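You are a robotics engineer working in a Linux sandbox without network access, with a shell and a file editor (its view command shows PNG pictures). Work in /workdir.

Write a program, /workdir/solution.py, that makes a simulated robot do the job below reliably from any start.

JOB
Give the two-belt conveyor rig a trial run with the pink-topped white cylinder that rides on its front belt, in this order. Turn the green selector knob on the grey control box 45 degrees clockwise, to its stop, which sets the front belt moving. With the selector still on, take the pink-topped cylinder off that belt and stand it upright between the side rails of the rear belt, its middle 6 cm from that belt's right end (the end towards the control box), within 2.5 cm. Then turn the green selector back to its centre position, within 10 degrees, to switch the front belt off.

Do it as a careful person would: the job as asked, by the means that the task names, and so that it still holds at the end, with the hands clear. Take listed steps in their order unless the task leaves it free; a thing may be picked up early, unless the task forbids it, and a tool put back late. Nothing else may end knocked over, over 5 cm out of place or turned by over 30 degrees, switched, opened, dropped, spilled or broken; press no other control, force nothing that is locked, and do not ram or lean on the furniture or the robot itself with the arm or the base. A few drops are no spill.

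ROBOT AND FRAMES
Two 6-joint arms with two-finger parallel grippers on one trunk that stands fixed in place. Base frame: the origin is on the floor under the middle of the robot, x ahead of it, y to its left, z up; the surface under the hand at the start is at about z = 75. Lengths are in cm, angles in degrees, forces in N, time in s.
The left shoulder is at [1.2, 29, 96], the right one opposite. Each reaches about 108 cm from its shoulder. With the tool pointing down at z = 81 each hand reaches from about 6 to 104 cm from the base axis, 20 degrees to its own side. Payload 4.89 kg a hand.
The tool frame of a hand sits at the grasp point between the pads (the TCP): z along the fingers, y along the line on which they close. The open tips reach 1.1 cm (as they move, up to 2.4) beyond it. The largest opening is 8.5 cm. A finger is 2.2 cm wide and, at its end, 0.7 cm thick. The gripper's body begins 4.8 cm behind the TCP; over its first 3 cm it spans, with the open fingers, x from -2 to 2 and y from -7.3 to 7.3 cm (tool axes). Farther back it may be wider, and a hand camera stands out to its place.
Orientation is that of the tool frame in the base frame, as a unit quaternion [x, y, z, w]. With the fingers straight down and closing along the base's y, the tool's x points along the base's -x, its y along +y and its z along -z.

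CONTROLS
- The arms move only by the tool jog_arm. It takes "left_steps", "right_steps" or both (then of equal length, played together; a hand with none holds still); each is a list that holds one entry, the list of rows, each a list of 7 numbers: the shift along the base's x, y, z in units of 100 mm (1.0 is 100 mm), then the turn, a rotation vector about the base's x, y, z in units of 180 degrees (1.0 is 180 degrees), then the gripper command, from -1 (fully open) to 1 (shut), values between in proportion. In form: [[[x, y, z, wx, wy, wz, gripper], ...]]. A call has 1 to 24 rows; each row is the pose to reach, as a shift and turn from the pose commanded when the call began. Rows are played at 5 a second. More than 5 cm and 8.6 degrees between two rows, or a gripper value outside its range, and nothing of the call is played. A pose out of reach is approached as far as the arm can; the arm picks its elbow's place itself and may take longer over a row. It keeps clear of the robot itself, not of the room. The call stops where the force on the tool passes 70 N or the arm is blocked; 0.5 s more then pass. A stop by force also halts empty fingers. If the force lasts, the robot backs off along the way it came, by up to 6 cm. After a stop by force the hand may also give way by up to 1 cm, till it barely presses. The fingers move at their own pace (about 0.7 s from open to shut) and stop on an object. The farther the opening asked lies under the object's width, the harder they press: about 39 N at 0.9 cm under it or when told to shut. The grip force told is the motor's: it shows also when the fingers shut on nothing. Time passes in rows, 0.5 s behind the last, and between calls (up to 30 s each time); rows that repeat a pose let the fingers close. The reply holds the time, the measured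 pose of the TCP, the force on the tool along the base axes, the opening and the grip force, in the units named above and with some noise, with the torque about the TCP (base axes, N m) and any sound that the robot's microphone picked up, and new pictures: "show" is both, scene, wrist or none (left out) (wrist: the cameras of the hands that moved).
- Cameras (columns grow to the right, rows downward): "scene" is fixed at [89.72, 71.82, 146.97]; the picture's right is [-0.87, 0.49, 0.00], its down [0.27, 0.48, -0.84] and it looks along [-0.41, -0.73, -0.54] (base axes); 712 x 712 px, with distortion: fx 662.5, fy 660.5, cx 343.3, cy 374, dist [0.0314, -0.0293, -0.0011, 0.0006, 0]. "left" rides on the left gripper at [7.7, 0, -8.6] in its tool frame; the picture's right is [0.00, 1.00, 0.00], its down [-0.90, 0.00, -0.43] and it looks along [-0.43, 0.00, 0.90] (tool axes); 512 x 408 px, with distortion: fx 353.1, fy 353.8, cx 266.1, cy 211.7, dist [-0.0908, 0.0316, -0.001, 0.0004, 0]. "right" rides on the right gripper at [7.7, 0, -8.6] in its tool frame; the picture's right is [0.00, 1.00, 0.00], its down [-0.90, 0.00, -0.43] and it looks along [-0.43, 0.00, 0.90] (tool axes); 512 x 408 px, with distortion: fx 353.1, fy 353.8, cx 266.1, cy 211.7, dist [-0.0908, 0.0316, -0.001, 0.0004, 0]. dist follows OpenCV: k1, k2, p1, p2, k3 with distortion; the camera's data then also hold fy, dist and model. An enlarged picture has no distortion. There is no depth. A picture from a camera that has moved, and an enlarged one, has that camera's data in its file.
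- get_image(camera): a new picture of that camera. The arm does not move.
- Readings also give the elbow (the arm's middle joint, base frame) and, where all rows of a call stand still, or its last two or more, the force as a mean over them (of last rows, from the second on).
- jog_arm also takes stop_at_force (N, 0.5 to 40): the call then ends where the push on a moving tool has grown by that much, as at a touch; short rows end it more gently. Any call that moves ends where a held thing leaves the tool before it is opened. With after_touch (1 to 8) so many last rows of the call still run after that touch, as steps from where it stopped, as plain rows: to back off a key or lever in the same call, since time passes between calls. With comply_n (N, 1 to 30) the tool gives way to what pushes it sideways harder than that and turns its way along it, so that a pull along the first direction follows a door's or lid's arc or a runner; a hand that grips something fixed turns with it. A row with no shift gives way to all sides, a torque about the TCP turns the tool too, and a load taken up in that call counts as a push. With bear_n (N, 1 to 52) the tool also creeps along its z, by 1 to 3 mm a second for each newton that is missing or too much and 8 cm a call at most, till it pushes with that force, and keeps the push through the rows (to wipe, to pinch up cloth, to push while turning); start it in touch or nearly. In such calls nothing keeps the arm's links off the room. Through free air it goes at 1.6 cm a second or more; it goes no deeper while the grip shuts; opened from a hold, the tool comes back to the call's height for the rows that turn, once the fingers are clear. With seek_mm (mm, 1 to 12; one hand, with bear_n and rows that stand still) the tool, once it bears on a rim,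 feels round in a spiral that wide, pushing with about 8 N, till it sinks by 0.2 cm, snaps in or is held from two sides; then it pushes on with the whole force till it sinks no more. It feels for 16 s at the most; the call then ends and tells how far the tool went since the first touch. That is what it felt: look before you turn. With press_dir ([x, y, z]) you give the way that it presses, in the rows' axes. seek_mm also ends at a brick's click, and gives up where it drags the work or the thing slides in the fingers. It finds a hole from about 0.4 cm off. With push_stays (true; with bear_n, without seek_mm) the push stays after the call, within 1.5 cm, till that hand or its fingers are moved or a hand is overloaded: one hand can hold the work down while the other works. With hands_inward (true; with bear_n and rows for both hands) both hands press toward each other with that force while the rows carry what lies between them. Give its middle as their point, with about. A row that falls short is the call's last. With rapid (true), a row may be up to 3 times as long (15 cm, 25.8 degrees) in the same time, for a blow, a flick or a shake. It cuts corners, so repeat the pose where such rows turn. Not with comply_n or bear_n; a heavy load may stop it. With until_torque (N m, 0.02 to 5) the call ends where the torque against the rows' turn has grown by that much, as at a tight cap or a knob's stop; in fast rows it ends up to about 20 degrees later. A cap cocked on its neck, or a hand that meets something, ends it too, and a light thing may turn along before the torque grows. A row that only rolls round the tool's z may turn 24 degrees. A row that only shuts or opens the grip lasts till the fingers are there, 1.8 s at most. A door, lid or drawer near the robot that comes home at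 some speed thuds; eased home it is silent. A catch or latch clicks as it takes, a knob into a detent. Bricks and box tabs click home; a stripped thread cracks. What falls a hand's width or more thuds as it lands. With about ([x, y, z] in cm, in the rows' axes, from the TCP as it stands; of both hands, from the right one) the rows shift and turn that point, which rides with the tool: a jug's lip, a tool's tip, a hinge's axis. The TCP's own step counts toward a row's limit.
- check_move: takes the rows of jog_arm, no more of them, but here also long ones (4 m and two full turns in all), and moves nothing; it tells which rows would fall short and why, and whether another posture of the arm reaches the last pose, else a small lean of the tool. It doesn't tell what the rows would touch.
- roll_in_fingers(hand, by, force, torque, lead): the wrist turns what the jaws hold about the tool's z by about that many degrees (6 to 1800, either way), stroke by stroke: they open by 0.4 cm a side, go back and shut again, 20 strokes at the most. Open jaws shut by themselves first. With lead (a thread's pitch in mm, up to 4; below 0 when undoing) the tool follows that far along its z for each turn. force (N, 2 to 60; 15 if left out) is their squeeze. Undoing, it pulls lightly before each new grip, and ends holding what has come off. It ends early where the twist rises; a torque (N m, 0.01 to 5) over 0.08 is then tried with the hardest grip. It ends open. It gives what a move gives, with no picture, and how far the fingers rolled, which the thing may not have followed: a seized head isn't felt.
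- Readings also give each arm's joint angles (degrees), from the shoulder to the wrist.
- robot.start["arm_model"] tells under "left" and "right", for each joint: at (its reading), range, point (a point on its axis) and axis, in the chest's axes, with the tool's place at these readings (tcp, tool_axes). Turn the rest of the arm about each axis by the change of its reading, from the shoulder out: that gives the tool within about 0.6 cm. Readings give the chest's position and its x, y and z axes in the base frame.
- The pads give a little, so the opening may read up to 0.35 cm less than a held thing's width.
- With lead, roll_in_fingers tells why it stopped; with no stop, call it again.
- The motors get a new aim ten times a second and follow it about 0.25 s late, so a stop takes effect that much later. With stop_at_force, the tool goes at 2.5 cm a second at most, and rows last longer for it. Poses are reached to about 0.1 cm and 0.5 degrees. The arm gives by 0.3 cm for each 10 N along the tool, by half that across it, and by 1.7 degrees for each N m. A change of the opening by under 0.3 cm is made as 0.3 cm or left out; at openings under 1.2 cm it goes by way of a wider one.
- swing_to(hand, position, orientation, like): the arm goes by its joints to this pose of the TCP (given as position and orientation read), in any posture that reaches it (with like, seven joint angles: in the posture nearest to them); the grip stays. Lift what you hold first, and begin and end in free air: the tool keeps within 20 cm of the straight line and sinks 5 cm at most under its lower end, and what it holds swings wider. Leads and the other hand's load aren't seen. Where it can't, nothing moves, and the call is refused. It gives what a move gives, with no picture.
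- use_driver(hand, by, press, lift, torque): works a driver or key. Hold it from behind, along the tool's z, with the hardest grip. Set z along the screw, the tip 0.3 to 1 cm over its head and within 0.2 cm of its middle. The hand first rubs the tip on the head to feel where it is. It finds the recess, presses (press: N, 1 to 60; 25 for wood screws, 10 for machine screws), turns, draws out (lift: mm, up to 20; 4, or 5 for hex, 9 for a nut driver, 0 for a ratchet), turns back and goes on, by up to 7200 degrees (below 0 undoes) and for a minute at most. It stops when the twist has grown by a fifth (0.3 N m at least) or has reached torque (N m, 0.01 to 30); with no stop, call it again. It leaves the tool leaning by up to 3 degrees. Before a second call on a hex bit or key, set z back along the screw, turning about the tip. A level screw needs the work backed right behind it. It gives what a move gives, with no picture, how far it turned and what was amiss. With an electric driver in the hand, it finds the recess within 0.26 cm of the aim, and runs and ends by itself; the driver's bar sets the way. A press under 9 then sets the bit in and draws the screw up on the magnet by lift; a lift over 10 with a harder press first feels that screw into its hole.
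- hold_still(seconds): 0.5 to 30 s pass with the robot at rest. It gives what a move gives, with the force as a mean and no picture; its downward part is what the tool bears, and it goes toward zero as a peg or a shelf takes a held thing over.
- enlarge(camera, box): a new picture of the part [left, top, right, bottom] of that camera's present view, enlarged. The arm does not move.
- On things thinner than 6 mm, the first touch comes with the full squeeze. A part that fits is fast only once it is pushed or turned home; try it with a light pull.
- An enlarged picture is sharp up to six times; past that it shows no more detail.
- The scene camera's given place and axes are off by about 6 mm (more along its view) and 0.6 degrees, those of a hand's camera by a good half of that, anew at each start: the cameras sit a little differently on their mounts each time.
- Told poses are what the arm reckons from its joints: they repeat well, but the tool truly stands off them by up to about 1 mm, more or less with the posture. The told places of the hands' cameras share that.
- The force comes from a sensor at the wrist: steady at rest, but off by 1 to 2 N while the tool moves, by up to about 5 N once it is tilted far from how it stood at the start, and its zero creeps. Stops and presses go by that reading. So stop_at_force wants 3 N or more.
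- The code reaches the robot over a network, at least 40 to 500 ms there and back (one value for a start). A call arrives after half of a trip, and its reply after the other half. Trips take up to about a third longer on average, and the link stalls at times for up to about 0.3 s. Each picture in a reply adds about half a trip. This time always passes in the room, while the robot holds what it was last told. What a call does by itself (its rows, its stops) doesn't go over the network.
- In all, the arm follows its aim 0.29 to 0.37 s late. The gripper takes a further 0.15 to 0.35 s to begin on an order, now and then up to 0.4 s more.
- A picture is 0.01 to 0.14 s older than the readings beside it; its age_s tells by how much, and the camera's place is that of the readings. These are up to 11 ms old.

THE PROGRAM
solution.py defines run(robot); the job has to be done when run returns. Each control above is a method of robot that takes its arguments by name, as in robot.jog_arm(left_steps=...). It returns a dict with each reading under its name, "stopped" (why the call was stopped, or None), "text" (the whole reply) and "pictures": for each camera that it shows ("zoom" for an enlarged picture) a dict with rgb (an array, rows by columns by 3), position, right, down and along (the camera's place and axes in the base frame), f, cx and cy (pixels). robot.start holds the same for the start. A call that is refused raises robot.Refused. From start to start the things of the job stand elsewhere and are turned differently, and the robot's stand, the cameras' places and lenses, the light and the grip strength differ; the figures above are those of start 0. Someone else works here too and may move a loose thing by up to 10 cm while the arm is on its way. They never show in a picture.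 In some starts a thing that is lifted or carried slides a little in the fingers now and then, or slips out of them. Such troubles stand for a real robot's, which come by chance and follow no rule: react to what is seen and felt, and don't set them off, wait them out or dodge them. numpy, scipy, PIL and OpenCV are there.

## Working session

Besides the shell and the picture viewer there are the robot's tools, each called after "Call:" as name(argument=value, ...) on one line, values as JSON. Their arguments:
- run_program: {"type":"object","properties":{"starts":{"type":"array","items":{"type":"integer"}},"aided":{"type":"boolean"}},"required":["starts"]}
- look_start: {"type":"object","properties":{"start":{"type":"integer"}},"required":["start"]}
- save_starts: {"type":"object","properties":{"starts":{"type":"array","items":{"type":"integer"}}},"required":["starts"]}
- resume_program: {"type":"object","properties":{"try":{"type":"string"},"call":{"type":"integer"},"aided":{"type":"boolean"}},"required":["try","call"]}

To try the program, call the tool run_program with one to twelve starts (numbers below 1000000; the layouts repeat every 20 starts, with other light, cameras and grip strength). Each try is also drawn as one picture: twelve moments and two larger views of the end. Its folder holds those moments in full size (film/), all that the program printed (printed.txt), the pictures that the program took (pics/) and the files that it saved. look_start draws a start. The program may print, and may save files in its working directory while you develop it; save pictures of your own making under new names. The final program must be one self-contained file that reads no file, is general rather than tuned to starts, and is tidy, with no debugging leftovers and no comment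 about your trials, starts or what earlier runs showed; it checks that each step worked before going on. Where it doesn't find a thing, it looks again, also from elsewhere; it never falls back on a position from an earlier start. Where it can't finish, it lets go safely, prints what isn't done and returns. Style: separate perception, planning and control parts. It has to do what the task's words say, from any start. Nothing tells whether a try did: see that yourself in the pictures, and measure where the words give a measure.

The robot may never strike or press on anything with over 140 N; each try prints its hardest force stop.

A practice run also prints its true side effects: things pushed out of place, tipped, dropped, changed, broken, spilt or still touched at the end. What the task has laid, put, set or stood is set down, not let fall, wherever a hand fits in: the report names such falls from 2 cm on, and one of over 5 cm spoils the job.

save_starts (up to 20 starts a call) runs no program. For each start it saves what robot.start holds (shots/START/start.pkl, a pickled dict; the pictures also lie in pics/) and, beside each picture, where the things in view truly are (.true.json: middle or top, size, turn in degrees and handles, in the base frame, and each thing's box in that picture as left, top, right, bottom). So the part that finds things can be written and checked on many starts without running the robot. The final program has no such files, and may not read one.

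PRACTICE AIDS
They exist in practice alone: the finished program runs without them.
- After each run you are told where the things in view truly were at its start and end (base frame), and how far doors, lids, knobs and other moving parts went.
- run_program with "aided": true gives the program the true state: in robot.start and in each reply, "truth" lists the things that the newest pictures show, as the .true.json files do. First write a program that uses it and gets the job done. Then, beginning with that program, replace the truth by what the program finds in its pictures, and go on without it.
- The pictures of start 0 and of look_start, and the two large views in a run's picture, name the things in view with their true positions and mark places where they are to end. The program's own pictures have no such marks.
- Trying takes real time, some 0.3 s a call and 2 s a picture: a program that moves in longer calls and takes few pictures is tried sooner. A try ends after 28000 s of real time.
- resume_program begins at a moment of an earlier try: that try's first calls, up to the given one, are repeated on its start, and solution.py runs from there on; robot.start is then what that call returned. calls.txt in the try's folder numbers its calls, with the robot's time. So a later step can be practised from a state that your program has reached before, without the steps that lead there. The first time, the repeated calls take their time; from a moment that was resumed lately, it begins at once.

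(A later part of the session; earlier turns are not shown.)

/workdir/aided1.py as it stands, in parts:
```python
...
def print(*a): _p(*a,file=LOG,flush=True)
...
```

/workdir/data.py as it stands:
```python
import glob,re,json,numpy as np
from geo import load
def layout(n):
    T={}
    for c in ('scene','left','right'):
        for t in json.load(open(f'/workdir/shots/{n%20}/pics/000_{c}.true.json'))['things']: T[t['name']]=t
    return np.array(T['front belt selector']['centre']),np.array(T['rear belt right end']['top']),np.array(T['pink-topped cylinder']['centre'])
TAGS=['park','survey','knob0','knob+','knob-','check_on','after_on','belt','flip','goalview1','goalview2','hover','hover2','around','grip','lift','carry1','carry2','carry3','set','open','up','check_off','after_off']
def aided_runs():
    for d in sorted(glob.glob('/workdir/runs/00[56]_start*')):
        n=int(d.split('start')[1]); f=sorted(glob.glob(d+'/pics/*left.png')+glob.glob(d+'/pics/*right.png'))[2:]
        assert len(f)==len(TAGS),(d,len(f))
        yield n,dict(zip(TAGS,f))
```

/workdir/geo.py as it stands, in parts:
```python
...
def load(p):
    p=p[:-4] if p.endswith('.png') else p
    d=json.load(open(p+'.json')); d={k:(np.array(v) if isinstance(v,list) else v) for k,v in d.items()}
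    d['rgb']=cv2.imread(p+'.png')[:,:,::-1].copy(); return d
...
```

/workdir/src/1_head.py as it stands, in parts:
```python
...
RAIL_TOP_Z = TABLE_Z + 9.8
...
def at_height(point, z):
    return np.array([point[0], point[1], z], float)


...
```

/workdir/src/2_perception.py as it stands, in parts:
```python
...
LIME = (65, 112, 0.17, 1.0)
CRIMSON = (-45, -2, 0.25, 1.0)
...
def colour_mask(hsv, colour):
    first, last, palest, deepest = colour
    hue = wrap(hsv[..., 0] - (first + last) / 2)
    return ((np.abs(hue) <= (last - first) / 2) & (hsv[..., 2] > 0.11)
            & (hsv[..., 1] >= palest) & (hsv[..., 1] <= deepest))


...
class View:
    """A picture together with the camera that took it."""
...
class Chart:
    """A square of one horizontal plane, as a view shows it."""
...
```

Call:
run_program(starts=[40,41,42,43,44,45,46,47], aided=true)

```text
start 40: the program ran to its end; ended at 86 s after 55 calls; force stops 0; side effects: cylinder tipped; picture: runs/008_start40/film.png
truly, at the start (base frame, cm): front belt selector middle [49.6, -32.2, 80.2], turned to 0.0 degrees (shut -45.0, open 45.0); pink-topped cylinder middle [60.0, 33.9, 86.4], turned -90.0 degrees; rear belt right end top [85.0, -6.8, 82.9], turned -90.0 degrees; pink-spot cap middle [60.0, 33.9, 89.6], turned -90.0 degrees; power switch middle [55.9, -31.0, 79.6], turned to 11.0 degrees (shut -11.0, open 11.0); rear belt selector middle [49.6, -38.8, 80.2], turned to 0.0 degrees (shut -45.0, open 45.0); front drive wheel middle [59.0, -11.6, 80.1], turned to 0.0 degrees (shut 0.0, open 360.0); jog button middle [55.9, -43.5, 79.4], slid to -0.0 (shut 0.0, open 0.3); speed dial middle [49.6, -45.4, 80.2], turned to 90.0 degrees (shut 0.0, open 180.0); reset button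 middle [55.9, -47.0, 79.4], slid to -0.0 (shut 0.0, open 0.3); control lead middle [67.9, -13.7, 78.8]; pin note middle [61.1, -21.1, 75.0], its own corners [[58.7, -17.0, 75.0], [60.6, -25.8, 75.0], [63.6, -25.1, 75.0], [61.7, -16.3, 75.0]], 100% lying open; speed table note middle [51.9, -22.1, 75.1], its own corners [[46.6, -17.1, 75.0], [46.6, -27.1, 75.0], [57.1, -27.1, 75.0], [57.1, -17.1, 75.0]], 100% lying open; emergency stop button middle [55.8, -52.1, 81.9], slid to 0.0 (shut 0.0, open 0.6); mains cord middle [67.5, -37.8, 75.7]; laptop lid middle [88.6, -35.4, 88.5], turned to 100.9 degrees (shut 0.0, open 135.0)
truly, at the end (base frame, cm): front belt selector middle [49.6, -32.2, 80.2], turned to 45.0 degrees (shut -45.0, open 45.0); pink-topped cylinder middle [71.7, -4.3, 82.4], turned 111.0 degrees; rear belt right end top [85.0, -6.8, 82.9], turned -90.0 degrees; pink-spot cap middle [74.6, -3.2, 82.4], turned 111.0 degrees; rear drive wheel middle [84.3, -10.4, 80.1], turned to 0.0 degrees (shut 0.0, open 360.0); control lead middle [67.9, -13.8, 78.8]; front drive wheel middle [59.0, -11.6, 80.1], turned to 925.2 degrees (shut 0.0, open 360.0); wiring list middle [75.7, -20.6, 75.0], turned -87.0 degrees; sealed antistatic sachet middle [88.6, -20.4, 75.3], turned -81.0 degrees; sensor lead middle [58.4, -12.8, 75.9]; kit box lid middle [104.0, -6.7, 81.9], turned -90.0 degrees; laptop lid middle [88.6, -35.4, 88.5], turned to 100.9 degrees (shut 0.0, open 135.0); pin note middle [61.1, -21.1, 75.0], its own corners [[58.7, -17.0, 75.0], [60.6, -25.8, 75.0], [63.6, -25.1, 75.0], [61.7, -16.3, 75.0]], 100% lying open; component kit box middle [104.0, -6.7, 78.7], turned -90.0 degrees; front idler wheel middle [59.1, 35.9, 80.1], turned to 925.2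 degrees (shut 0.0, open 360.0); pink card folder middle [83.8, -34.8, 75.1], turned -82.0 degrees
truly, parts that move: front belt selector turns from -45 (shut) to 45 (open) degrees: 0 at the start, -0.2 to 45 on the way, 45 at the end; power switch turns from -11 (shut) to 11 (open) degrees: 11 at the start, 11 to 11 on the way, 11 at the end; rear belt selector turns from -45 (shut) to 45 (open) degrees: 0 at the start, 0 to 0 on the way, 0 at the end; front drive wheel turns from 0 (shut) to 360 (open) degrees: 0 at the start, 0 to 925.2 on the way, 925.2 at the end; jog button slides from 0 (shut) to 3 (open) mm: -0 at the start, -0 to -0 on the way, -0 at the end; speed dial turns from 0 (shut) to 180 (open) degrees: 90 at the start, 90 to 90 on the way, 90 at the end; reset button slides from 0 (shut) to 3 (open) mm: -0 at the start, -0 to -0 on the way, -0 at the end; emergency stop button slides from 0 (shut) to 6 (open) mm: 0 at the start, 0 to 0 on the way, 0 at the end

start 41: the program ran to its end; ended at 91 s after 56 calls; force stops 0; side effects: cylinder was dropped, not set down; pink-topped cylinder was let fall 6 cm into its place; picture: runs/008_start41/film.png
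truly, at the start (base frame, cm): front belt selector middle [49.6, -37.2, 80.2], turned to 0.0 degrees (shut -45.0, open 45.0); pink-topped cylinder middle [60.0, 28.9, 86.4], turned -90.0 degrees; rear belt right end top [85.1, -11.8, 82.9], turned -90.0 degrees; pink-spot cap middle [60.0, 28.9, 89.6], turned -90.0 degrees; power switch middle [55.9, -36.0, 79.6], turned to 11.0 degrees (shut -11.0, open 11.0); jog button middle [55.9, -48.5, 79.4], slid to -0.0 (shut 0.0, open 0.3); rear belt selector middle [49.6, -43.8, 80.2], turned to 0.0 degrees (shut -45.0, open 45.0); emergency stop button middle [55.8, -57.1, 81.9], slid to 0.0 (shut 0.0, open 0.6); reset button middle [55.9, -52.0, 79.4], slid to -0.0 (shut 0.0, open 0.3); speed dial middle [49.6, -50.4, 80.2], turned to 90.0 degrees (shut 0.0, open 180.0); mode dial middle [49.6, -56.9, 80.2], turned to 0.0 degrees (shut 0.0, open 60.0); mains cord middle [67.5, -42.8, 75.7]; laptop lid middle [88.6, -40.4, 88.5], turned to 100.9 degrees (shut 0.0, open 135.0); yellow-spot cap middle [57.9, -66.7, 82.1], turned 10.0 degrees; black laptop middle [75.3, -42.8, 76.0], turned -80.0 degrees; front idler wheel middle [59.1, 30.9, 80.1], turned to 0.0 degrees (shut 0.0, open 360.0)
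truly, at the end (base frame, cm): front belt selector middle [49.6, -37.2, 80.2], turned to 45.0 degrees (shut -45.0, open 45.0); pink-topped cylinder middle [68.4, -12.7, 83.9], turned -95.0 degrees; rear belt right end top [85.1, -11.8, 82.9], turned -90.0 degrees; pink-spot cap middle [68.4, -12.7, 87.1], turned -95.0 degrees; rear drive wheel middle [84.3, -15.4, 80.1], turned to 0.0 degrees (shut 0.0, open 360.0); control lead middle [67.9, -18.7, 78.8]; front drive wheel middle [59.1, -16.6, 80.1], turned to 925.2 degrees (shut 0.0, open 360.0); wiring list middle [75.7, -25.5, 75.0], turned -87.0 degrees; sealed antistatic sachet middle [88.7, -25.4, 75.3], turned -81.0 degrees; sensor lead middle [58.4, -17.8, 75.9]; laptop lid middle [88.6, -40.4, 88.5], turned to 100.9 degrees (shut 0.0, open 135.0); kit box lid middle [104.0, -11.6, 81.9], turned -90.0 degrees; pin note middle [61.2, -26.1, 75.0], its own corners [[58.7, -22.0, 75.0], [60.6, -30.8, 75.0], [63.6, -30.1, 75.0], [61.7, -21.3, 75.0]], 100% lying open; component kit box middle [104.0, -11.6, 78.7], turned -90.0 degrees; pink card folder middle [83.8, -39.8, 75.1], turned -82.0 degrees; power switch middle [55.9, -36.0, 79.6], turned to 11.0 degrees (shut -11.0, open 11.0)
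truly, parts that move: front belt selector turns from -45 (shut) to 45 (open) degrees: 0 at the start, -0.3 to 45 on the way, 45 at the end; power switch turns from -11 (shut) to 11 (open) degrees: 11 at the start, 11 to 11 on the way, 11 at the end; jog button slides from 0 (shut) to 3 (open) mm: -0 at the start, -0 to -0 on the way, -0 at the end; rear belt selector turns from -45 (shut) to 45 (open) degrees: 0 at the start, 0 to 0 on the way, 0 at the end; emergency stop button slides from 0 (shut) to 6 (open) mm: 0 at the start, 0 to 0 on the way, 0 at the end; reset button slides from 0 (shut) to 3 (open) mm: -0 at the start, -0 to -0 on the way, -0 at the end; speed dial turns from 0 (shut) to 180 (open) degrees: 90 at the start, 90 to 90 on the way, 90 at the end; mode dial turns from 0 (shut) to 60 (open) degrees: 0 at the start, 0 to 0 on the way, 0 at the end

start 42: the program ran to its end; ended at 101 s after 56 calls; force stops 0; side effects: cylinder was dropped, not set down; pink-topped cylinder was let fall 6 cm into its place; picture: runs/008_start42/film.png
truly, at the start (base frame, cm): front belt selector middle [49.6, -37.2, 80.2], turned to 0.0 degrees (shut -45.0, open 45.0); pink-topped cylinder middle [60.0, 28.9, 86.4], turned -90.0 degrees; rear belt right end top [85.1, -11.8, 82.9], turned -90.0 degrees; jog button middle [55.9, -48.5, 79.4], slid to -0.0 (shut 0.0, open 0.3); power switch middle [55.9, -36.0, 79.6], turned to 11.0 degrees (shut -11.0, open 11.0); emergency stop button middle [55.8, -57.1, 81.9], slid to 0.0 (shut 0.0, open 0.6); rear belt selector middle [49.6, -43.8, 80.2], turned to 0.0 degrees (shut -45.0, open 45.0); reset button middle [55.9, -52.0, 79.4], slid to -0.0 (shut 0.0, open 0.3); speed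 dial middle [49.6, -50.4, 80.2], turned to 90.0 degrees (shut 0.0, open 180.0); mains cord middle [67.5, -42.8, 75.7]; mode dial middle [49.6, -56.9, 80.2], turned to 0.0 degrees (shut 0.0, open 60.0); laptop lid middle [88.6, -40.4, 88.5], turned to 100.9 degrees (shut 0.0, open 135.0); yellow-spot cap middle [57.9, -66.7, 82.1], turned 10.0 degrees; black laptop middle [75.3, -42.8, 76.0], turned -80.0 degrees; blue-spot cap middle [51.1, -66.7, 82.1], turned -90.0 degrees; pin note middle [61.2, -26.1, 75.0], its own corners [[58.7, -22.0, 75.0], [60.6, -30.8, 75.0], [63.6, -30.1, 75.0], [61.7, -21.3, 75.0]], 100% lying open
truly, at the end (base frame, cm): front belt selector middle [49.6, -37.2, 80.2], turned to 45.0 degrees (shut -45.0, open 45.0); pink-topped cylinder middle [70.0, -12.8, 83.9], turned -96.0 degrees; rear belt right end top [85.1, -11.8, 82.9], turned -90.0 degrees; pink-spot cap middle [70.0, -12.8, 87.1], turned -96.0 degrees; rear drive wheel middle [84.3, -15.4, 80.1], turned to 0.0 degrees (shut 0.0, open 360.0); control lead middle [67.9, -18.7, 78.8]; front drive wheel middle [59.1, -16.6, 80.1], turned to 925.2 degrees (shut 0.0, open 360.0); wiring list middle [75.7, -25.5, 75.0], turned -87.0 degrees; sealed antistatic sachet middle [88.7, -25.4, 75.3], turned -81.0 degrees; sensor lead middle [58.4, -17.8, 75.9]; laptop lid middle [88.6, -40.4, 88.5], turned to 100.9 degrees (shut 0.0, open 135.0); kit box lid middle [104.0, -11.6, 81.9], turned -90.0 degrees; pin note middle [61.2, -26.1, 75.0], its own corners [[58.7, -22.0, 75.0], [60.6, -30.8, 75.0], [63.6, -30.1, 75.0], [61.7, -21.3, 75.0]], 100% lying open; component kit box middle [104.0, -11.6, 78.7], turned -90.0 degrees; pink card folder middle [83.8, -39.8, 75.1], turned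 -82.0 degrees; power switch middle [55.9, -36.0, 79.6], turned to 11.0 degrees (shut -11.0, open 11.0)
truly, parts that move: front belt selector turns from -45 (shut) to 45 (open) degrees: 0 at the start, -0.5 to 45 on the way, 45 at the end; jog button slides from 0 (shut) to 3 (open) mm: -0 at the start, -0 to -0 on the way, -0 at the end; power switch turns from -11 (shut) to 11 (open) degrees: 11 at the start, 11 to 11 on the way, 11 at the end; emergency stop button slides from 0 (shut) to 6 (open) mm: 0 at the start, 0 to 0 on the way, 0 at the end; rear belt selector turns from -45 (shut) to 45 (open) degrees: 0 at the start, 0 to 0 on the way, 0 at the end; reset button slides from 0 (shut) to 3 (open) mm: -0 at the start, -0 to -0 on the way, -0 at the end; speed dial turns from 0 (shut) to 180 (open) degrees: 90 at the start, 90 to 90 on the way, 90 at the end; mode dial turns from 0 (shut) to 60 (open) degrees: 0 at the start, 0 to 0 on the way, 0 at the end

start 43: the program ran to its end; ended at 92 s after 56 calls; force stops 0; side effects: cylinder tipped; picture: runs/008_start43/film.png
truly, at the start (base frame, cm): front belt selector middle [49.6, -32.2, 80.2], turned to 0.0 degrees (shut -45.0, open 45.0); pink-topped cylinder middle [60.0, 33.9, 86.4], turned -90.0 degrees; rear belt right end top [85.0, -6.8, 82.9], turned -90.0 degrees; pink-spot cap middle [60.0, 33.9, 89.6], turned -90.0 degrees; emergency stop button middle [55.8, -52.1, 81.9], slid to 0.0 (shut 0.0, open 0.6); jog button middle [55.9, -43.5, 79.4], slid to -0.0 (shut 0.0, open 0.3); reset button middle [55.9, -47.0, 79.4], slid to -0.0 (shut 0.0, open 0.3); laptop lid middle [88.6, -35.4, 88.5], turned to 100.9 degrees (shut 0.0, open 135.0); yellow-spot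 cap middle [57.9, -61.7, 82.1], turned 10.0 degrees; mains cord middle [67.5, -37.8, 75.7]; speed dial middle [49.6, -45.4, 80.2], turned to 90.0 degrees (shut 0.0, open 180.0); power switch middle [55.9, -31.0, 79.6], turned to 11.0 degrees (shut -11.0, open 11.0); rear belt selector middle [49.6, -38.8, 80.2], turned to 0.0 degrees (shut -45.0, open 45.0); black laptop middle [75.3, -37.8, 76.0], turned -80.0 degrees; mode dial middle [49.6, -51.9, 80.2], turned to 0.0 degrees (shut 0.0, open 60.0); front idler wheel middle [59.1, 35.9, 80.1], turned to 0.0 degrees (shut 0.0, open 360.0)
truly, at the end (base frame, cm): front belt selector middle [49.6, -32.2, 80.2], turned to 45.0 degrees (shut -45.0, open 45.0); pink-topped cylinder middle [70.4, -5.9, 82.3], turned -76.0 degrees; rear belt right end top [85.0, -6.8, 82.9], turned -90.0 degrees; pink-spot cap middle [73.6, -5.2, 82.3], turned -76.0 degrees; rear drive wheel middle [84.3, -10.4, 80.1], turned to 0.0 degrees (shut 0.0, open 360.0); control lead middle [67.9, -13.8, 78.8]; front drive wheel middle [59.0, -11.6, 80.1], turned to 925.2 degrees (shut 0.0, open 360.0); wiring list middle [75.7, -20.6, 75.0], turned -87.0 degrees; sealed antistatic sachet middle [88.6, -20.4, 75.3], turned -81.0 degrees; sensor lead middle [58.4, -12.8, 75.9]; kit box lid middle [104.0, -6.7, 81.9], turned -90.0 degrees; laptop lid middle [88.6, -35.4, 88.5], turned to 100.9 degrees (shut 0.0, open 135.0); pin note middle [61.1, -21.1, 75.0], its own corners [[58.7, -17.0, 75.0], [60.6, -25.8, 75.0], [63.6, -25.1, 75.0], [61.7, -16.3, 75.0]], 100% lying open; component kit box middle [104.0, -6.7, 78.7], turned -90.0 degrees; front idler wheel middle [59.1, 35.9, 80.1], turned to 925.2 degrees (shut 0.0, open 360.0); pink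 card folder middle [83.8, -34.8, 75.1], turned -82.0 degrees
truly, parts that move: front belt selector turns from -45 (shut) to 45 (open) degrees: 0 at the start, -0.1 to 45 on the way, 45 at the end; emergency stop button slides from 0 (shut) to 6 (open) mm: 0 at the start, 0 to 0 on the way, 0 at the end; jog button slides from 0 (shut) to 3 (open) mm: -0 at the start, -0 to -0 on the way, -0 at the end; reset button slides from 0 (shut) to 3 (open) mm: -0 at the start, -0 to -0 on the way, -0 at the end; laptop lid turns from 0 (shut) to 135 (open) degrees: 100.9 at the start, 100.9 to 100.9 on the way, 100.9 at the end; speed dial turns from 0 (shut) to 180 (open) degrees: 90 at the start, 90 to 90 on the way, 90 at the end; power switch turns from -11 (shut) to 11 (open) degrees: 11 at the start, 11 to 11 on the way, 11 at the end; rear belt selector turns from -45 (shut) to 45 (open) degrees: 0 at the start, 0 to 0 on the way, 0 at the end

start 44: the program ran to its end; ended at 88 s after 55 calls; force stops 0; side effects: cylinder tipped; cylinder was dropped, not set down; picture: runs/008_start44/film.png
truly, at the start (base frame, cm): front belt selector middle [59.6, -27.2, 80.2], turned to 0.0 degrees (shut -45.0, open 45.0); pink-topped cylinder middle [70.0, 38.9, 86.4], turned -90.0 degrees; rear belt right end top [95.0, -1.8, 82.9], turned -90.0 degrees; rear belt selector middle [59.6, -33.8, 80.2], turned to 0.0 degrees (shut -45.0, open 45.0); power switch middle [65.9, -26.0, 79.6], turned to 11.0 degrees (shut -11.0, open 11.0); speed dial middle [59.6, -40.4, 80.2], turned to 90.0 degrees (shut 0.0, open 180.0); pink-spot cap middle [70.0, 38.9, 89.6], turned -90.0 degrees; jog button middle [65.9, -38.5, 79.4], slid to -0.0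 (shut 0.0, open 0.3); reset button middle [65.9, -42.0, 79.4], slid to -0.0 (shut 0.0, open 0.3); speed table note middle [61.9, -17.1, 75.1], its own corners [[56.6, -12.1, 75.0], [56.6, -22.1, 75.0], [67.1, -22.1, 75.0], [67.1, -12.1, 75.0]], 100% lying open; emergency stop button middle [65.8, -47.1, 81.9], slid to 0.0 (shut 0.0, open 0.6); mode dial middle [59.6, -46.9, 80.2], turned to 0.0 degrees (shut 0.0, open 60.0); front drive wheel middle [69.1, -6.6, 80.1], turned to 0.0 degrees (shut 0.0, open 360.0); pin note middle [71.1, -16.1, 75.0], its own corners [[68.7, -12.0, 75.0], [70.6, -20.8, 75.0], [73.6, -20.1, 75.0], [71.7, -11.3, 75.0]], 100% lying open; sensor lead middle [68.4, -7.8, 75.9]; mains cord middle [77.5, -32.8, 75.7]
truly, at the end (base frame, cm): front belt selector middle [59.6, -27.2, 80.2], turned to 45.0 degrees (shut -45.0, open 45.0); pink-topped cylinder middle [81.8, 2.9, 82.6], turned -60.0 degrees; rear belt right end top [95.0, -1.8, 82.9], turned -90.0 degrees; pink-spot cap middle [78.7, 3.6, 82.8], turned -60.0 degrees; rear drive wheel middle [94.3, -5.4, 80.1], turned to 0.0 degrees (shut 0.0, open 360.0); control lead middle [77.9, -8.7, 78.8]; front drive wheel middle [69.1, -6.6, 80.1], turned to 925.2 degrees (shut 0.0, open 360.0); wiring list middle [85.7, -15.6, 75.0], turned -87.0 degrees; sealed antistatic sachet middle [98.6, -15.4, 75.3], turned -81.0 degrees; sensor lead middle [68.4, -7.8, 75.9]; laptop lid middle [98.6, -30.5, 88.5], turned to 100.9 degrees (shut 0.0, open 135.0); kit box lid middle [114.0, -1.7, 81.9], turned -90.0 degrees; pin note middle [71.1, -16.1, 75.0], its own corners [[68.7, -12.0, 75.0], [70.6, -20.8, 75.0], [73.6, -20.1, 75.0], [71.7, -11.3, 75.0]], 100% lying open; component kit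 box middle [114.0, -1.7, 78.7], turned -90.0 degrees; pink card folder middle [93.8, -29.8, 75.1], turned -82.0 degrees; power switch middle [65.9, -26.0, 79.6], turned to 11.0 degrees (shut -11.0, open 11.0)
truly, parts that move: front belt selector turns from -45 (shut) to 45 (open) degrees: 0 at the start, -0.5 to 45 on the way, 45 at the end; rear belt selector turns from -45 (shut) to 45 (open) degrees: 0 at the start, 0 to 0 on the way, 0 at the end; power switch turns from -11 (shut) to 11 (open) degrees: 11 at the start, 11 to 11 on the way, 11 at the end; speed dial turns from 0 (shut) to 180 (open) degrees: 90 at the start, 90 to 90 on the way, 90 at the end; jog button slides from 0 (shut) to 3 (open) mm: -0 at the start, -0 to -0 on the way, -0 at the end; reset button slides from 0 (shut) to 3 (open) mm: -0 at the start, -0 to -0 on the way, -0 at the end; emergency stop button slides from 0 (shut) to 6 (open) mm: 0 at the start, 0 to 0 on the way, 0 at the end; mode dial turns from 0 (shut) to 60 (open) degrees: 0 at the start, 0 to 0 on the way, 0 at the end

start 45: the program crashed; ended at 62 s after 38 calls; force stops 0; side effects: none; picture: runs/008_start45/film.png
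truly, at the start (base frame, cm): front belt selector middle [49.6, -22.2, 80.2], turned to 0.0 degrees (shut -45.0, open 45.0); pink-topped cylinder middle [60.0, 43.9, 86.4], turned -90.0 degrees; rear belt right end top [85.1, 3.2, 82.9], turned -90.0 degrees; rear belt selector middle [49.6, -28.8, 80.2], turned to 0.0 degrees (shut -45.0, open 45.0); power switch middle [55.9, -21.0, 79.6], turned to 11.0 degrees (shut -11.0, open 11.0); speed dial middle [49.6, -35.4, 80.2], turned to 90.0 degrees (shut 0.0, open 180.0); jog button middle [55.9, -33.5, 79.4], slid to -0.0 (shut 0.0, open 0.3); reset button middle [55.9, -37.0, 79.4], slid to -0.0 (shut 0.0, open 0.3); pink-spot cap middle [60.0, 43.9, 89.6], turned -90.0 degrees; emergency stop button middle [55.8, -42.1, 81.9], slid to 0.0 (shut 0.0, open 0.6); mode dial middle [49.6, -41.9, 80.2], turned to 0.0 degrees (shut 0.0, open 60.0); front drive wheel middle [59.1, -1.6, 80.1], turned to 0.0 degrees (shut 0.0, open 360.0); speed table note middle [51.9, -12.1, 75.1], its own corners [[46.6, -7.1, 75.0], [46.6, -17.1, 75.0], [57.1, -17.1, 75.0], [57.1, -7.1, 75.0]], 100% lying open; pin note middle [61.1, -11.1, 75.0], its own corners [[58.7, -7.0, 75.0], [60.6, -15.8, 75.0], [63.6, -15.1, 75.0], [61.7, -6.3, 75.0]], 100% lying open; mains cord middle [67.5, -27.8, 75.7]; control lead middle [67.9, -3.7, 78.8]
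truly, at the end (base frame, cm): front belt selector middle [49.6, -22.2, 80.2], turned to 45.0 degrees (shut -45.0, open 45.0); pink-topped cylinder middle [60.0, 1.6, 86.4], turned -90.0 degrees; rear belt right end top [85.1, 3.2, 82.9], turned -90.0 degrees; rear drive wheel middle [84.3, -0.4, 80.1], turned to 0.0 degrees (shut 0.0, open 360.0); pink-spot cap middle [60.0, 1.6, 89.6], turned -90.0 degrees; control lead middle [67.9, -3.7, 78.8]; wiring list middle [75.7, -10.6, 75.0], turned -87.0 degrees; front drive wheel middle [59.1, -1.6, 80.1], turned to 925.2 degrees (shut 0.0, open 360.0); sealed antistatic sachet middle [88.6, -10.4, 75.3], turned -81.0 degrees; sensor lead middle [58.4, -2.8, 75.9]; pin note middle [61.1, -11.1, 75.0], its own corners [[58.7, -7.0, 75.0], [60.6, -15.8, 75.0], [63.6, -15.1, 75.0], [61.7, -6.3, 75.0]], 100% lying open; laptop lid middle [88.6, -25.4, 88.5], turned to 100.9 degrees (shut 0.0, open 135.0); kit box lid middle [104.0, 3.3, 81.9], turned -90.0 degrees; component kit box middle [104.0, 3.3, 78.7], turned -90.0 degrees; pink card folder middle [83.8, -24.8, 75.1], turned -82.0 degrees; power switch middle [55.9, -21.0, 79.6], turned to 11.0 degrees (shut -11.0, open 11.0)
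truly, parts that move: front belt selector turns from -45 (shut) to 45 (open) degrees: 0 at the start, -0.7 to 45 on the way, 45 at the end; rear belt selector turns from -45 (shut) to 45 (open) degrees: 0 at the start, 0 to 0 on the way, 0 at the end; power switch turns from -11 (shut) to 11 (open) degrees: 11 at the start, 11 to 11 on the way, 11 at the end; speed dial turns from 0 (shut) to 180 (open) degrees: 90 at the start, 90 to 90 on the way, 90 at the end; jog button slides from 0 (shut) to 3 (open) mm: -0 at the start, -0 to -0 on the way, -0 at the end; reset button slides from 0 (shut) to 3 (open) mm: -0 at the start, -0 to -0 on the way, -0 at the end; emergency stop button slides from 0 (shut) to 6 (open) mm: 0 at the start, 0 to 0 on the way, 0 at the end; mode dial turns from 0 (shut) to 60 (open) degrees: 0 at the start, 0 to 0 on the way, 0 at the end
Traceback (most recent call last):
  File "solution.py", line 679, in run
    work = CylinderWork(arms[hand], base, top, end); work.prepare(); arm = work.arm
                                                     ~~~~~~~~~~~~^^
  File "solution.py", line 582, in prepare
    self.end = first_found(ends, "the rear belt's end")
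               ~~~~~~~~~~~^^^^^^^^^^^^^^^^^^^^^^^^^^^^^
  File "solution.py", line 476, in first_found
    raise Trouble(f"{what} was not found")
<run_path>.Trouble: the rear belt's end was not found

start 46: the program ran to its end; ended at 91 s after 55 calls; force stops 0; side effects: cylinder tipped; cylinder was dropped, not set down; picture: runs/008_start46/film.png
truly, at the start (base frame, cm): front belt selector middle [59.6, -27.2, 80.2], turned to 0.0 degrees (shut -45.0, open 45.0); pink-topped cylinder middle [70.0, 38.9, 86.4], turned -90.0 degrees; rear belt right end top [95.1, -1.8, 82.9], turned -90.0 degrees; pink-spot cap middle [70.0, 38.9, 89.6], turned -90.0 degrees; rear belt selector middle [59.6, -33.8, 80.2], turned to 0.0 degrees (shut -45.0, open 45.0); power switch middle [65.9, -26.0, 79.6], turned to 11.0 degrees (shut -11.0, open 11.0); speed dial middle [59.6, -40.4, 80.2], turned to 90.0 degrees (shut 0.0, open 180.0); front idler wheel middle [69.1, 40.9, 80.1], turned to 0.0 degrees (shut 0.0, open 360.0); jog button middle [65.9, -38.5, 79.4], slid to -0.0 (shut 0.0, open 0.3); mode dial middle [59.6, -46.9, 80.2], turned to 0.0 degrees (shut 0.0, open 60.0); reset button middle [65.9, -42.0, 79.4], slid to -0.0 (shut 0.0, open 0.3); emergency stop button middle [65.8, -47.1, 81.9], slid to 0.0 (shut 0.0, open 0.6); speed table note middle [61.9, -17.1, 75.1], its own corners [[56.7, -12.1, 75.0], [56.6, -22.1, 75.0], [67.1, -22.1, 75.0], [67.2, -12.1, 75.0]], 100% lying open; front drive wheel middle [69.1, -6.6, 80.1], turned to 0.0 degrees (shut 0.0, open 360.0)
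truly, at the end (base frame, cm): front belt selector middle [59.6, -27.2, 80.2], turned to 45.0 degrees (shut -45.0, open 45.0); pink-topped cylinder middle [81.7, -1.9, 82.6], turned -99.0 degrees; rear belt right end top [95.1, -1.8, 82.9], turned -90.0 degrees; pink-spot cap middle [84.9, -2.2, 82.8], turned -99.0 degrees; rear drive wheel middle [94.3, -5.4, 80.1], turned to 0.0 degrees (shut 0.0, open 360.0); control lead middle [77.9, -8.7, 78.8]; front drive wheel middle [69.1, -6.6, 80.1], turned to 925.2 degrees (shut 0.0, open 360.0); wiring list middle [85.7, -15.5, 75.0], turned -87.0 degrees; sealed antistatic sachet middle [98.7, -15.4, 75.3], turned -81.0 degrees; sensor lead middle [68.4, -7.8, 75.9]; laptop lid middle [98.6, -30.4, 88.5], turned to 100.9 degrees (shut 0.0, open 135.0); kit box lid middle [114.0, -1.6, 81.9], turned -90.0 degrees; pin note middle [71.2, -16.1, 75.0], its own corners [[68.7, -12.0, 75.0], [70.6, -20.8, 75.0], [73.6, -20.1, 75.0], [71.7, -11.3, 75.0]], 100% lying open; component kit box middle [114.0, -1.6, 78.7], turned -90.0 degrees; power switch middle [65.9, -26.0, 79.6], turned to 11.0 degrees (shut -11.0, open 11.0); pink card folder middle [93.8, -29.8, 75.1], turned -82.0 degrees
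truly, parts that move: front belt selector turns from -45 (shut) to 45 (open) degrees: 0 at the start, 0 to 45 on the way, 45 at the end; rear belt selector turns from -45 (shut) to 45 (open) degrees: 0 at the start, 0 to 0 on the way, 0 at the end; power switch turns from -11 (shut) to 11 (open) degrees: 11 at the start, 11 to 11 on the way, 11 at the end; speed dial turns from 0 (shut) to 180 (open) degrees: 90 at the start, 90 to 90 on the way, 90 at the end; front idler wheel turns from 0 (shut) to 360 (open) degrees: 0 at the start, 0 to 925.2 on the way, 925.2 at the end; jog button slides from 0 (shut) to 3 (open) mm: -0 at the start, -0 to -0 on the way, -0 at the end; mode dial turns from 0 (shut) to 60 (open) degrees: 0 at the start, 0 to 0 on the way, 0 at the end; reset button slides from 0 (shut) to 3 (open) mm: -0 at the start, -0 to -0 on the way, -0 at the end

start 47: the program ran to its end; ended at 100 s after 55 calls; force stops 0; side effects: none; picture: runs/008_start47/film.png
truly, at the start (base frame, cm): front belt selector middle [59.6, -32.2, 80.2], turned to 0.0 degrees (shut -45.0, open 45.0); pink-topped cylinder middle [70.0, 33.9, 86.4], turned -90.0 degrees; rear belt right end top [95.0, -6.8, 82.9], turned -90.0 degrees; pink-spot cap middle [70.0, 33.9, 89.6], turned -90.0 degrees; rear belt selector middle [59.6, -38.8, 80.2], turned to 0.0 degrees (shut -45.0, open 45.0); speed dial middle [59.6, -45.4, 80.2], turned to 90.0 degrees (shut 0.0, open 180.0); power switch middle [65.9, -31.0, 79.6], turned to 11.0 degrees (shut -11.0, open 11.0); front idler wheel middle [69.1, 35.9, 80.1], turned to 0.0 degrees (shut 0.0, open 360.0); jog button middle [65.9, -43.5, 79.4], slid to -0.0 (shut 0.0, open 0.3); mode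 dial middle [59.6, -51.9, 80.2], turned to 0.0 degrees (shut 0.0, open 60.0); reset button middle [65.9, -47.0, 79.4], slid to -0.0 (shut 0.0, open 0.3); emergency stop button middle [65.8, -52.1, 81.9], slid to 0.0 (shut 0.0, open 0.6); speed table note middle [61.9, -22.1, 75.1], its own corners [[56.6, -17.1, 75.0], [56.6, -27.1, 75.0], [67.1, -27.1, 75.0], [67.1, -17.1, 75.0]], 100% lying open; front drive wheel middle [69.0, -11.6, 80.1], turned to 0.0 degrees (shut 0.0, open 360.0); blue-spot cap middle [61.1, -61.7, 82.1], turned -90.0 degrees; pin note middle [71.1, -21.1, 75.0], its own corners [[68.7, -17.0, 75.0], [70.6, -25.8, 75.0], [73.6, -25.1, 75.0], [71.7, -16.3, 75.0]], 100% lying open
truly, at the end (base frame, cm): front belt selector middle [59.6, -32.2, 80.2], turned to 45.0 degrees (shut -45.0, open 45.0); pink-topped cylinder middle [80.6, -7.6, 83.9], turned -96.0 degrees; rear belt right end top [95.0, -6.8, 82.9], turned -90.0 degrees; pink-spot cap middle [80.6, -7.6, 87.1], turned -96.0 degrees; rear drive wheel middle [94.3, -10.4, 80.1], turned to 0.0 degrees (shut 0.0, open 360.0); control lead middle [77.9, -13.7, 78.8]; front drive wheel middle [69.0, -11.6, 80.1], turned to 925.2 degrees (shut 0.0, open 360.0); wiring list middle [85.7, -20.6, 75.0], turned -87.0 degrees; sealed antistatic sachet middle [98.6, -20.4, 75.3], turned -81.0 degrees; sensor lead middle [68.4, -12.8, 75.9]; laptop lid middle [98.6, -35.5, 88.5], turned to 100.9 degrees (shut 0.0, open 135.0); kit box lid middle [114.0, -6.7, 81.9], turned -90.0 degrees; pin note middle [71.1, -21.1, 75.0], its own corners [[68.7, -17.0, 75.0], [70.6, -25.8, 75.0], [73.6, -25.1, 75.0], [71.7, -16.3, 75.0]], 100% lying open; component kit box middle [114.0, -6.7, 78.7], turned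 -90.0 degrees; power switch middle [65.9, -31.0, 79.6], turned to 11.0 degrees (shut -11.0, open 11.0); pink card folder middle [93.8, -34.8, 75.1], turned -82.0 degrees
truly, parts that move: front belt selector turns from -45 (shut) to 45 (open) degrees: 0 at the start, -0.4 to 45 on the way, 45 at the end; rear belt selector turns from -45 (shut) to 45 (open) degrees: 0 at the start, 0 to 0 on the way, 0 at the end; speed dial turns from 0 (shut) to 180 (open) degrees: 90 at the start, 90 to 90 on the way, 90 at the end; power switch turns from -11 (shut) to 11 (open) degrees: 11 at the start, 11 to 11 on the way, 11 at the end; front idler wheel turns from 0 (shut) to 360 (open) degrees: 0 at the start, 0 to 925.2 on the way, 925.2 at the end; jog button slides from 0 (shut) to 3 (open) mm: -0 at the start, -0 to -0 on the way, -0 at the end; mode dial turns from 0 (shut) to 60 (open) degrees: 0 at the start, 0 to 0 on the way, 0 at the end; reset button slides from 0 (shut) to 3 (open) mm: -0 at the start, -0 to -0 on the way, -0 at the end
```

```bash
cd /workdir && ls runs/008_start45/pics | grep png | tr '\n' ' '; python - <<'E'
import glob
exec(open('src/1_head.py').read()+open('src/2_perception.py').read())
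from data import *
sel,goal,_=layout(45)
f=sorted(glob.glob('runs/008_start45/pics/*left.png'))[-5:]
ims=[]
for p in f[:4]:
    v=View(load(p)); ch=Chart(v,at_height(goal,RAIL_TOP_Z),10,.05)
    rgb=cv2.cvtColor(ch.hsv,cv2.COLOR_HSV2BGR); m=rgb.copy()
    m[colour_mask(ch.hsv,LIME)]=(0,1,0); m[colour_mask(ch.hsv,CRIMSON)]=(0,0,1)
    ims.append(np.vstack([rgb[::-1,::-1],m[::-1,::-1]]))
    a=np.abs(ch.points[...,0]-goal[0]-3.2)<.3; a&=np.abs(ch.points[...,1]-goal[1])<5
    print(np.percentile(ch.hsv[a],[10,50,90],axis=0).round(2).tolist())
cv2.imwrite('/tmp/a.png',(np.hstack(ims)*255).astype(np.uint8))
E
```

```text
000_left.png 000_right.png 000_scene.png 005_right.png 007_right.png 010_right.png 014_right.png 025_right.png 028_right.png 031_right.png 039_left.png 041_left.png 043_left.png 045_left.png 048_left.png [[30.02, 0.01, 0.82], [37.15, 0.12, 0.93], [59.99, 0.14, 1.0]]
[[33.4, 0.0, 0.98], [49.21, 0.07, 1.0], [62.81, 0.11, 1.0]]
[[35.55, 0.02, 0.95], [47.87, 0.06, 0.99], [59.8, 0.09, 1.0]]
[[30.42, 0.0, 0.91], [45.78, 0.09, 0.98], [60.51, 0.12, 1.0]]
```

View /tmp/a.png

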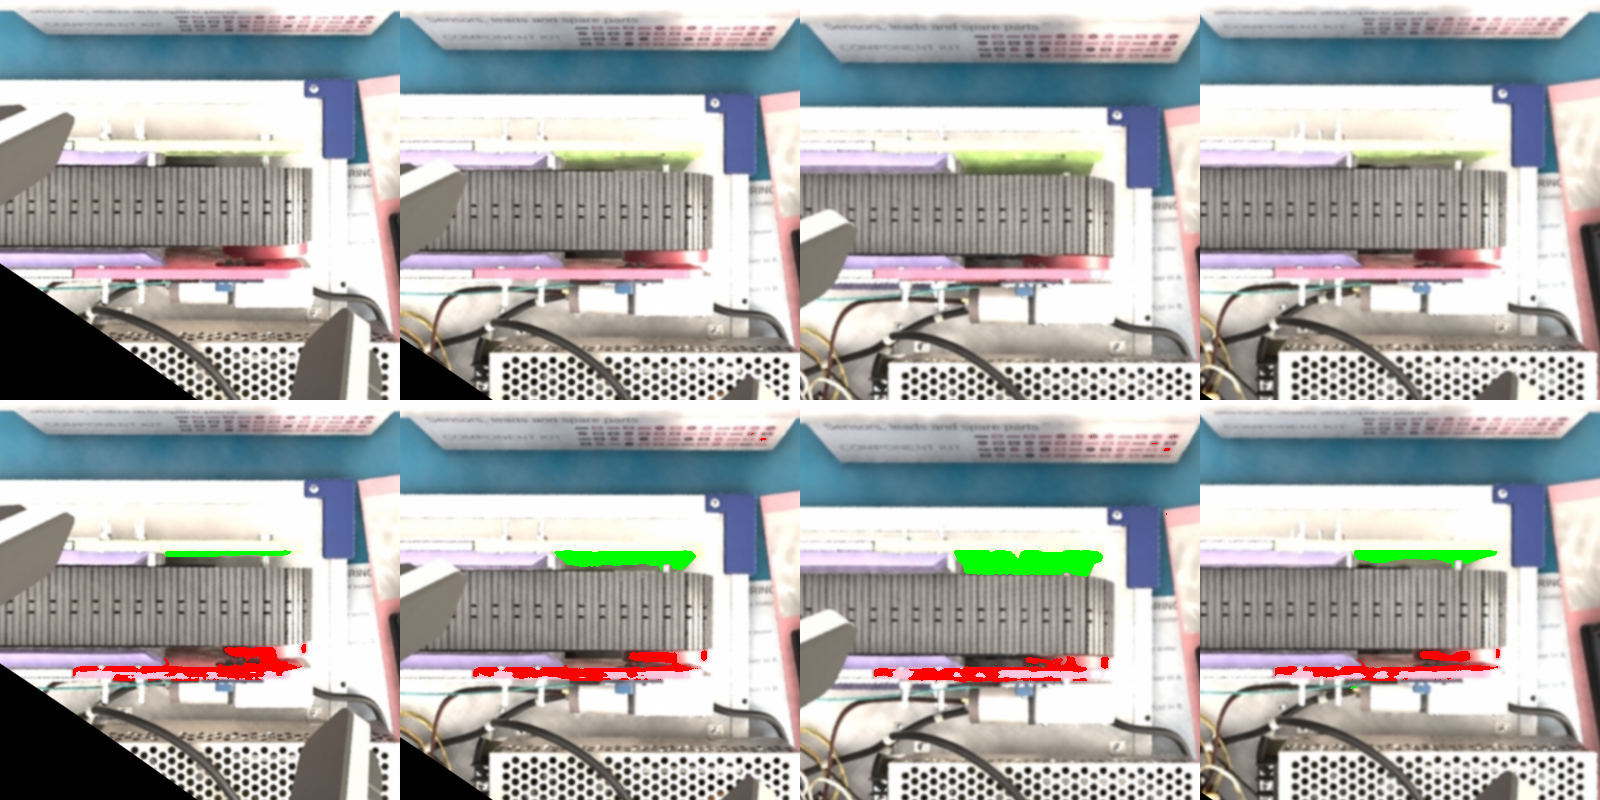

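Call:
save_starts(starts=[100,101,102,103,104,105,106,107,108,109,110,111,112,113,114,115,116,117,118,119])

```text
shots/100: start.pkl, pics/000_scene.true.json, pics/000_right.true.json, pics/000_left.true.json
shots/101: start.pkl, pics/000_scene.true.json, pics/000_right.true.json, pics/000_left.true.json
shots/102: start.pkl, pics/000_scene.true.json, pics/000_right.true.json, pics/000_left.true.json
shots/103: start.pkl, pics/000_scene.true.json, pics/000_right.true.json, pics/000_left.true.json
shots/104: start.pkl, pics/000_scene.true.json, pics/000_right.true.json, pics/000_left.true.json
shots/105: start.pkl, pics/000_scene.true.json, pics/000_right.true.json, pics/000_left.true.json
shots/106: start.pkl, pics/000_scene.true.json, pics/000_right.true.json, pics/000_left.true.json
shots/107: start.pkl, pics/000_scene.true.json, pics/000_right.true.json, pics/000_left.true.json
shots/108: start.pkl, pics/000_scene.true.json, pics/000_right.true.json, pics/000_left.true.json
shots/109: start.pkl, pics/000_scene.true.json, pics/000_right.true.json, pics/000_left.true.json
shots/110: start.pkl, pics/000_scene.true.json, pics/000_right.true.json, pics/000_left.true.json
shots/111: start.pkl, pics/000_scene.true.json, pics/000_right.true.json, pics/000_left.true.json
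shots/112: start.pkl, pics/000_scene.true.json, pics/000_right.true.json, pics/000_left.true.json
shots/113: start.pkl, pics/000_scene.true.json, pics/000_right.true.json, pics/000_left.true.json
shots/114: start.pkl, pics/000_scene.true.json, pics/000_right.true.json, pics/000_left.true.json
shots/115: start.pkl, pics/000_scene.true.json, pics/000_right.true.json, pics/000_left.true.json
shots/116: start.pkl, pics/000_scene.true.json, pics/000_right.true.json, pics/000_left.true.json
shots/117: start.pkl, pics/000_scene.true.json, pics/000_right.true.json, pics/000_left.true.json
shots/118: start.pkl, pics/000_scene.true.json, pics/000_right.true.json, pics/000_left.true.json
shots/119: start.pkl, pics/000_scene.true.json, pics/000_right.true.json, pics/000_left.true.json
```

Call:
save_starts(starts=[120,121,122,123,124,125,126,127,128,129,130,131,132,133,134,135,136,137,138,139])

```text
shots/120: start.pkl, pics/000_scene.true.json, pics/000_right.true.json, pics/000_left.true.json
shots/121: start.pkl, pics/000_scene.true.json, pics/000_right.true.json, pics/000_left.true.json
shots/122: start.pkl, pics/000_scene.true.json, pics/000_right.true.json, pics/000_left.true.json
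shots/123: start.pkl, pics/000_scene.true.json, pics/000_right.true.json, pics/000_left.true.json
shots/124: start.pkl, pics/000_scene.true.json, pics/000_right.true.json, pics/000_left.true.json
shots/125: start.pkl, pics/000_scene.true.json, pics/000_right.true.json, pics/000_left.true.json
shots/126: start.pkl, pics/000_scene.true.json, pics/000_right.true.json, pics/000_left.true.json
shots/127: start.pkl, pics/000_scene.true.json, pics/000_right.true.json, pics/000_left.true.json
shots/128: start.pkl, pics/000_scene.true.json, pics/000_right.true.json, pics/000_left.true.json
shots/129: start.pkl, pics/000_scene.true.json, pics/000_right.true.json, pics/000_left.true.json
shots/130: start.pkl, pics/000_scene.true.json, pics/000_right.true.json, pics/000_left.true.json
shots/131: start.pkl, pics/000_scene.true.json, pics/000_right.true.json, pics/000_left.true.json
shots/132: start.pkl, pics/000_scene.true.json, pics/000_right.true.json, pics/000_left.true.json
shots/133: start.pkl, pics/000_scene.true.json, pics/000_right.true.json, pics/000_left.true.json
shots/134: start.pkl, pics/000_scene.true.json, pics/000_right.true.json, pics/000_left.true.json
shots/135: start.pkl, pics/000_scene.true.json, pics/000_right.true.json, pics/000_left.true.json
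shots/136: start.pkl, pics/000_scene.true.json, pics/000_right.true.json, pics/000_left.true.json
shots/137: start.pkl, pics/000_scene.true.json, pics/000_right.true.json, pics/000_left.true.json
shots/138: start.pkl, pics/000_scene.true.json, pics/000_right.true.json, pics/000_left.true.json
shots/139: start.pkl, pics/000_scene.true.json, pics/000_right.true.json, pics/000_left.true.json
```

Call:
save_starts(starts=[140,141,142,143,144,145,146,147,148,149,150,151,152,153,154,155,156,157,158,159])

```text
shots/140: start.pkl, pics/000_scene.true.json, pics/000_right.true.json, pics/000_left.true.json
shots/141: start.pkl, pics/000_scene.true.json, pics/000_right.true.json, pics/000_left.true.json
shots/142: start.pkl, pics/000_scene.true.json, pics/000_right.true.json, pics/000_left.true.json
shots/143: start.pkl, pics/000_scene.true.json, pics/000_right.true.json, pics/000_left.true.json
shots/144: start.pkl, pics/000_scene.true.json, pics/000_right.true.json, pics/000_left.true.json
shots/145: start.pkl, pics/000_scene.true.json, pics/000_right.true.json, pics/000_left.true.json
shots/146: start.pkl, pics/000_scene.true.json, pics/000_right.true.json, pics/000_left.true.json
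shots/147: start.pkl, pics/000_scene.true.json, pics/000_right.true.json, pics/000_left.true.json
shots/148: start.pkl, pics/000_scene.true.json, pics/000_right.true.json, pics/000_left.true.json
shots/149: start.pkl, pics/000_scene.true.json, pics/000_right.true.json, pics/000_left.true.json
shots/150: start.pkl, pics/000_scene.true.json, pics/000_right.true.json, pics/000_left.true.json
shots/151: start.pkl, pics/000_scene.true.json, pics/000_right.true.json, pics/000_left.true.json
shots/152: start.pkl, pics/000_scene.true.json, pics/000_right.true.json, pics/000_left.true.json
shots/153: start.pkl, pics/000_scene.true.json, pics/000_right.true.json, pics/000_left.true.json
shots/154: start.pkl, pics/000_scene.true.json, pics/000_right.true.json, pics/000_left.true.json
shots/155: start.pkl, pics/000_scene.true.json, pics/000_right.true.json, pics/000_left.true.json
shots/156: start.pkl, pics/000_scene.true.json, pics/000_right.true.json, pics/000_left.true.json
shots/157: start.pkl, pics/000_scene.true.json, pics/000_right.true.json, pics/000_left.true.json
shots/158: start.pkl, pics/000_scene.true.json, pics/000_right.true.json, pics/000_left.true.json
shots/159: start.pkl, pics/000_scene.true.json, pics/000_right.true.json, pics/000_left.true.json
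```

Call:
save_starts(starts=[160,161,162,163,164,165,166,167,168,169,170,171,172,173,174,175,176,177,178,179])

```text
shots/160: start.pkl, pics/000_scene.true.json, pics/000_right.true.json, pics/000_left.true.json
shots/161: start.pkl, pics/000_scene.true.json, pics/000_right.true.json, pics/000_left.true.json
shots/162: start.pkl, pics/000_scene.true.json, pics/000_right.true.json, pics/000_left.true.json
shots/163: start.pkl, pics/000_scene.true.json, pics/000_right.true.json, pics/000_left.true.json
shots/164: start.pkl, pics/000_scene.true.json, pics/000_right.true.json, pics/000_left.true.json
shots/165: start.pkl, pics/000_scene.true.json, pics/000_right.true.json, pics/000_left.true.json
shots/166: start.pkl, pics/000_scene.true.json, pics/000_right.true.json, pics/000_left.true.json
shots/167: start.pkl, pics/000_scene.true.json, pics/000_right.true.json, pics/000_left.true.json
shots/168: start.pkl, pics/000_scene.true.json, pics/000_right.true.json, pics/000_left.true.json
shots/169: start.pkl, pics/000_scene.true.json, pics/000_right.true.json, pics/000_left.true.json
shots/170: start.pkl, pics/000_scene.true.json, pics/000_right.true.json, pics/000_left.true.json
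shots/171: start.pkl, pics/000_scene.true.json, pics/000_right.true.json, pics/000_left.true.json
shots/172: start.pkl, pics/000_scene.true.json, pics/000_right.true.json, pics/000_left.true.json
shots/173: start.pkl, pics/000_scene.true.json, pics/000_right.true.json, pics/000_left.true.json
shots/174: start.pkl, pics/000_scene.true.json, pics/000_right.true.json, pics/000_left.true.json
shots/175: start.pkl, pics/000_scene.true.json, pics/000_right.true.json, pics/000_left.true.json
shots/176: start.pkl, pics/000_scene.true.json, pics/000_right.true.json, pics/000_left.true.json
shots/177: start.pkl, pics/000_scene.true.json, pics/000_right.true.json, pics/000_left.true.json
shots/178: start.pkl, pics/000_scene.true.json, pics/000_right.true.json, pics/000_left.true.json
shots/179: start.pkl, pics/000_scene.true.json, pics/000_right.true.json, pics/000_left.true.json
```

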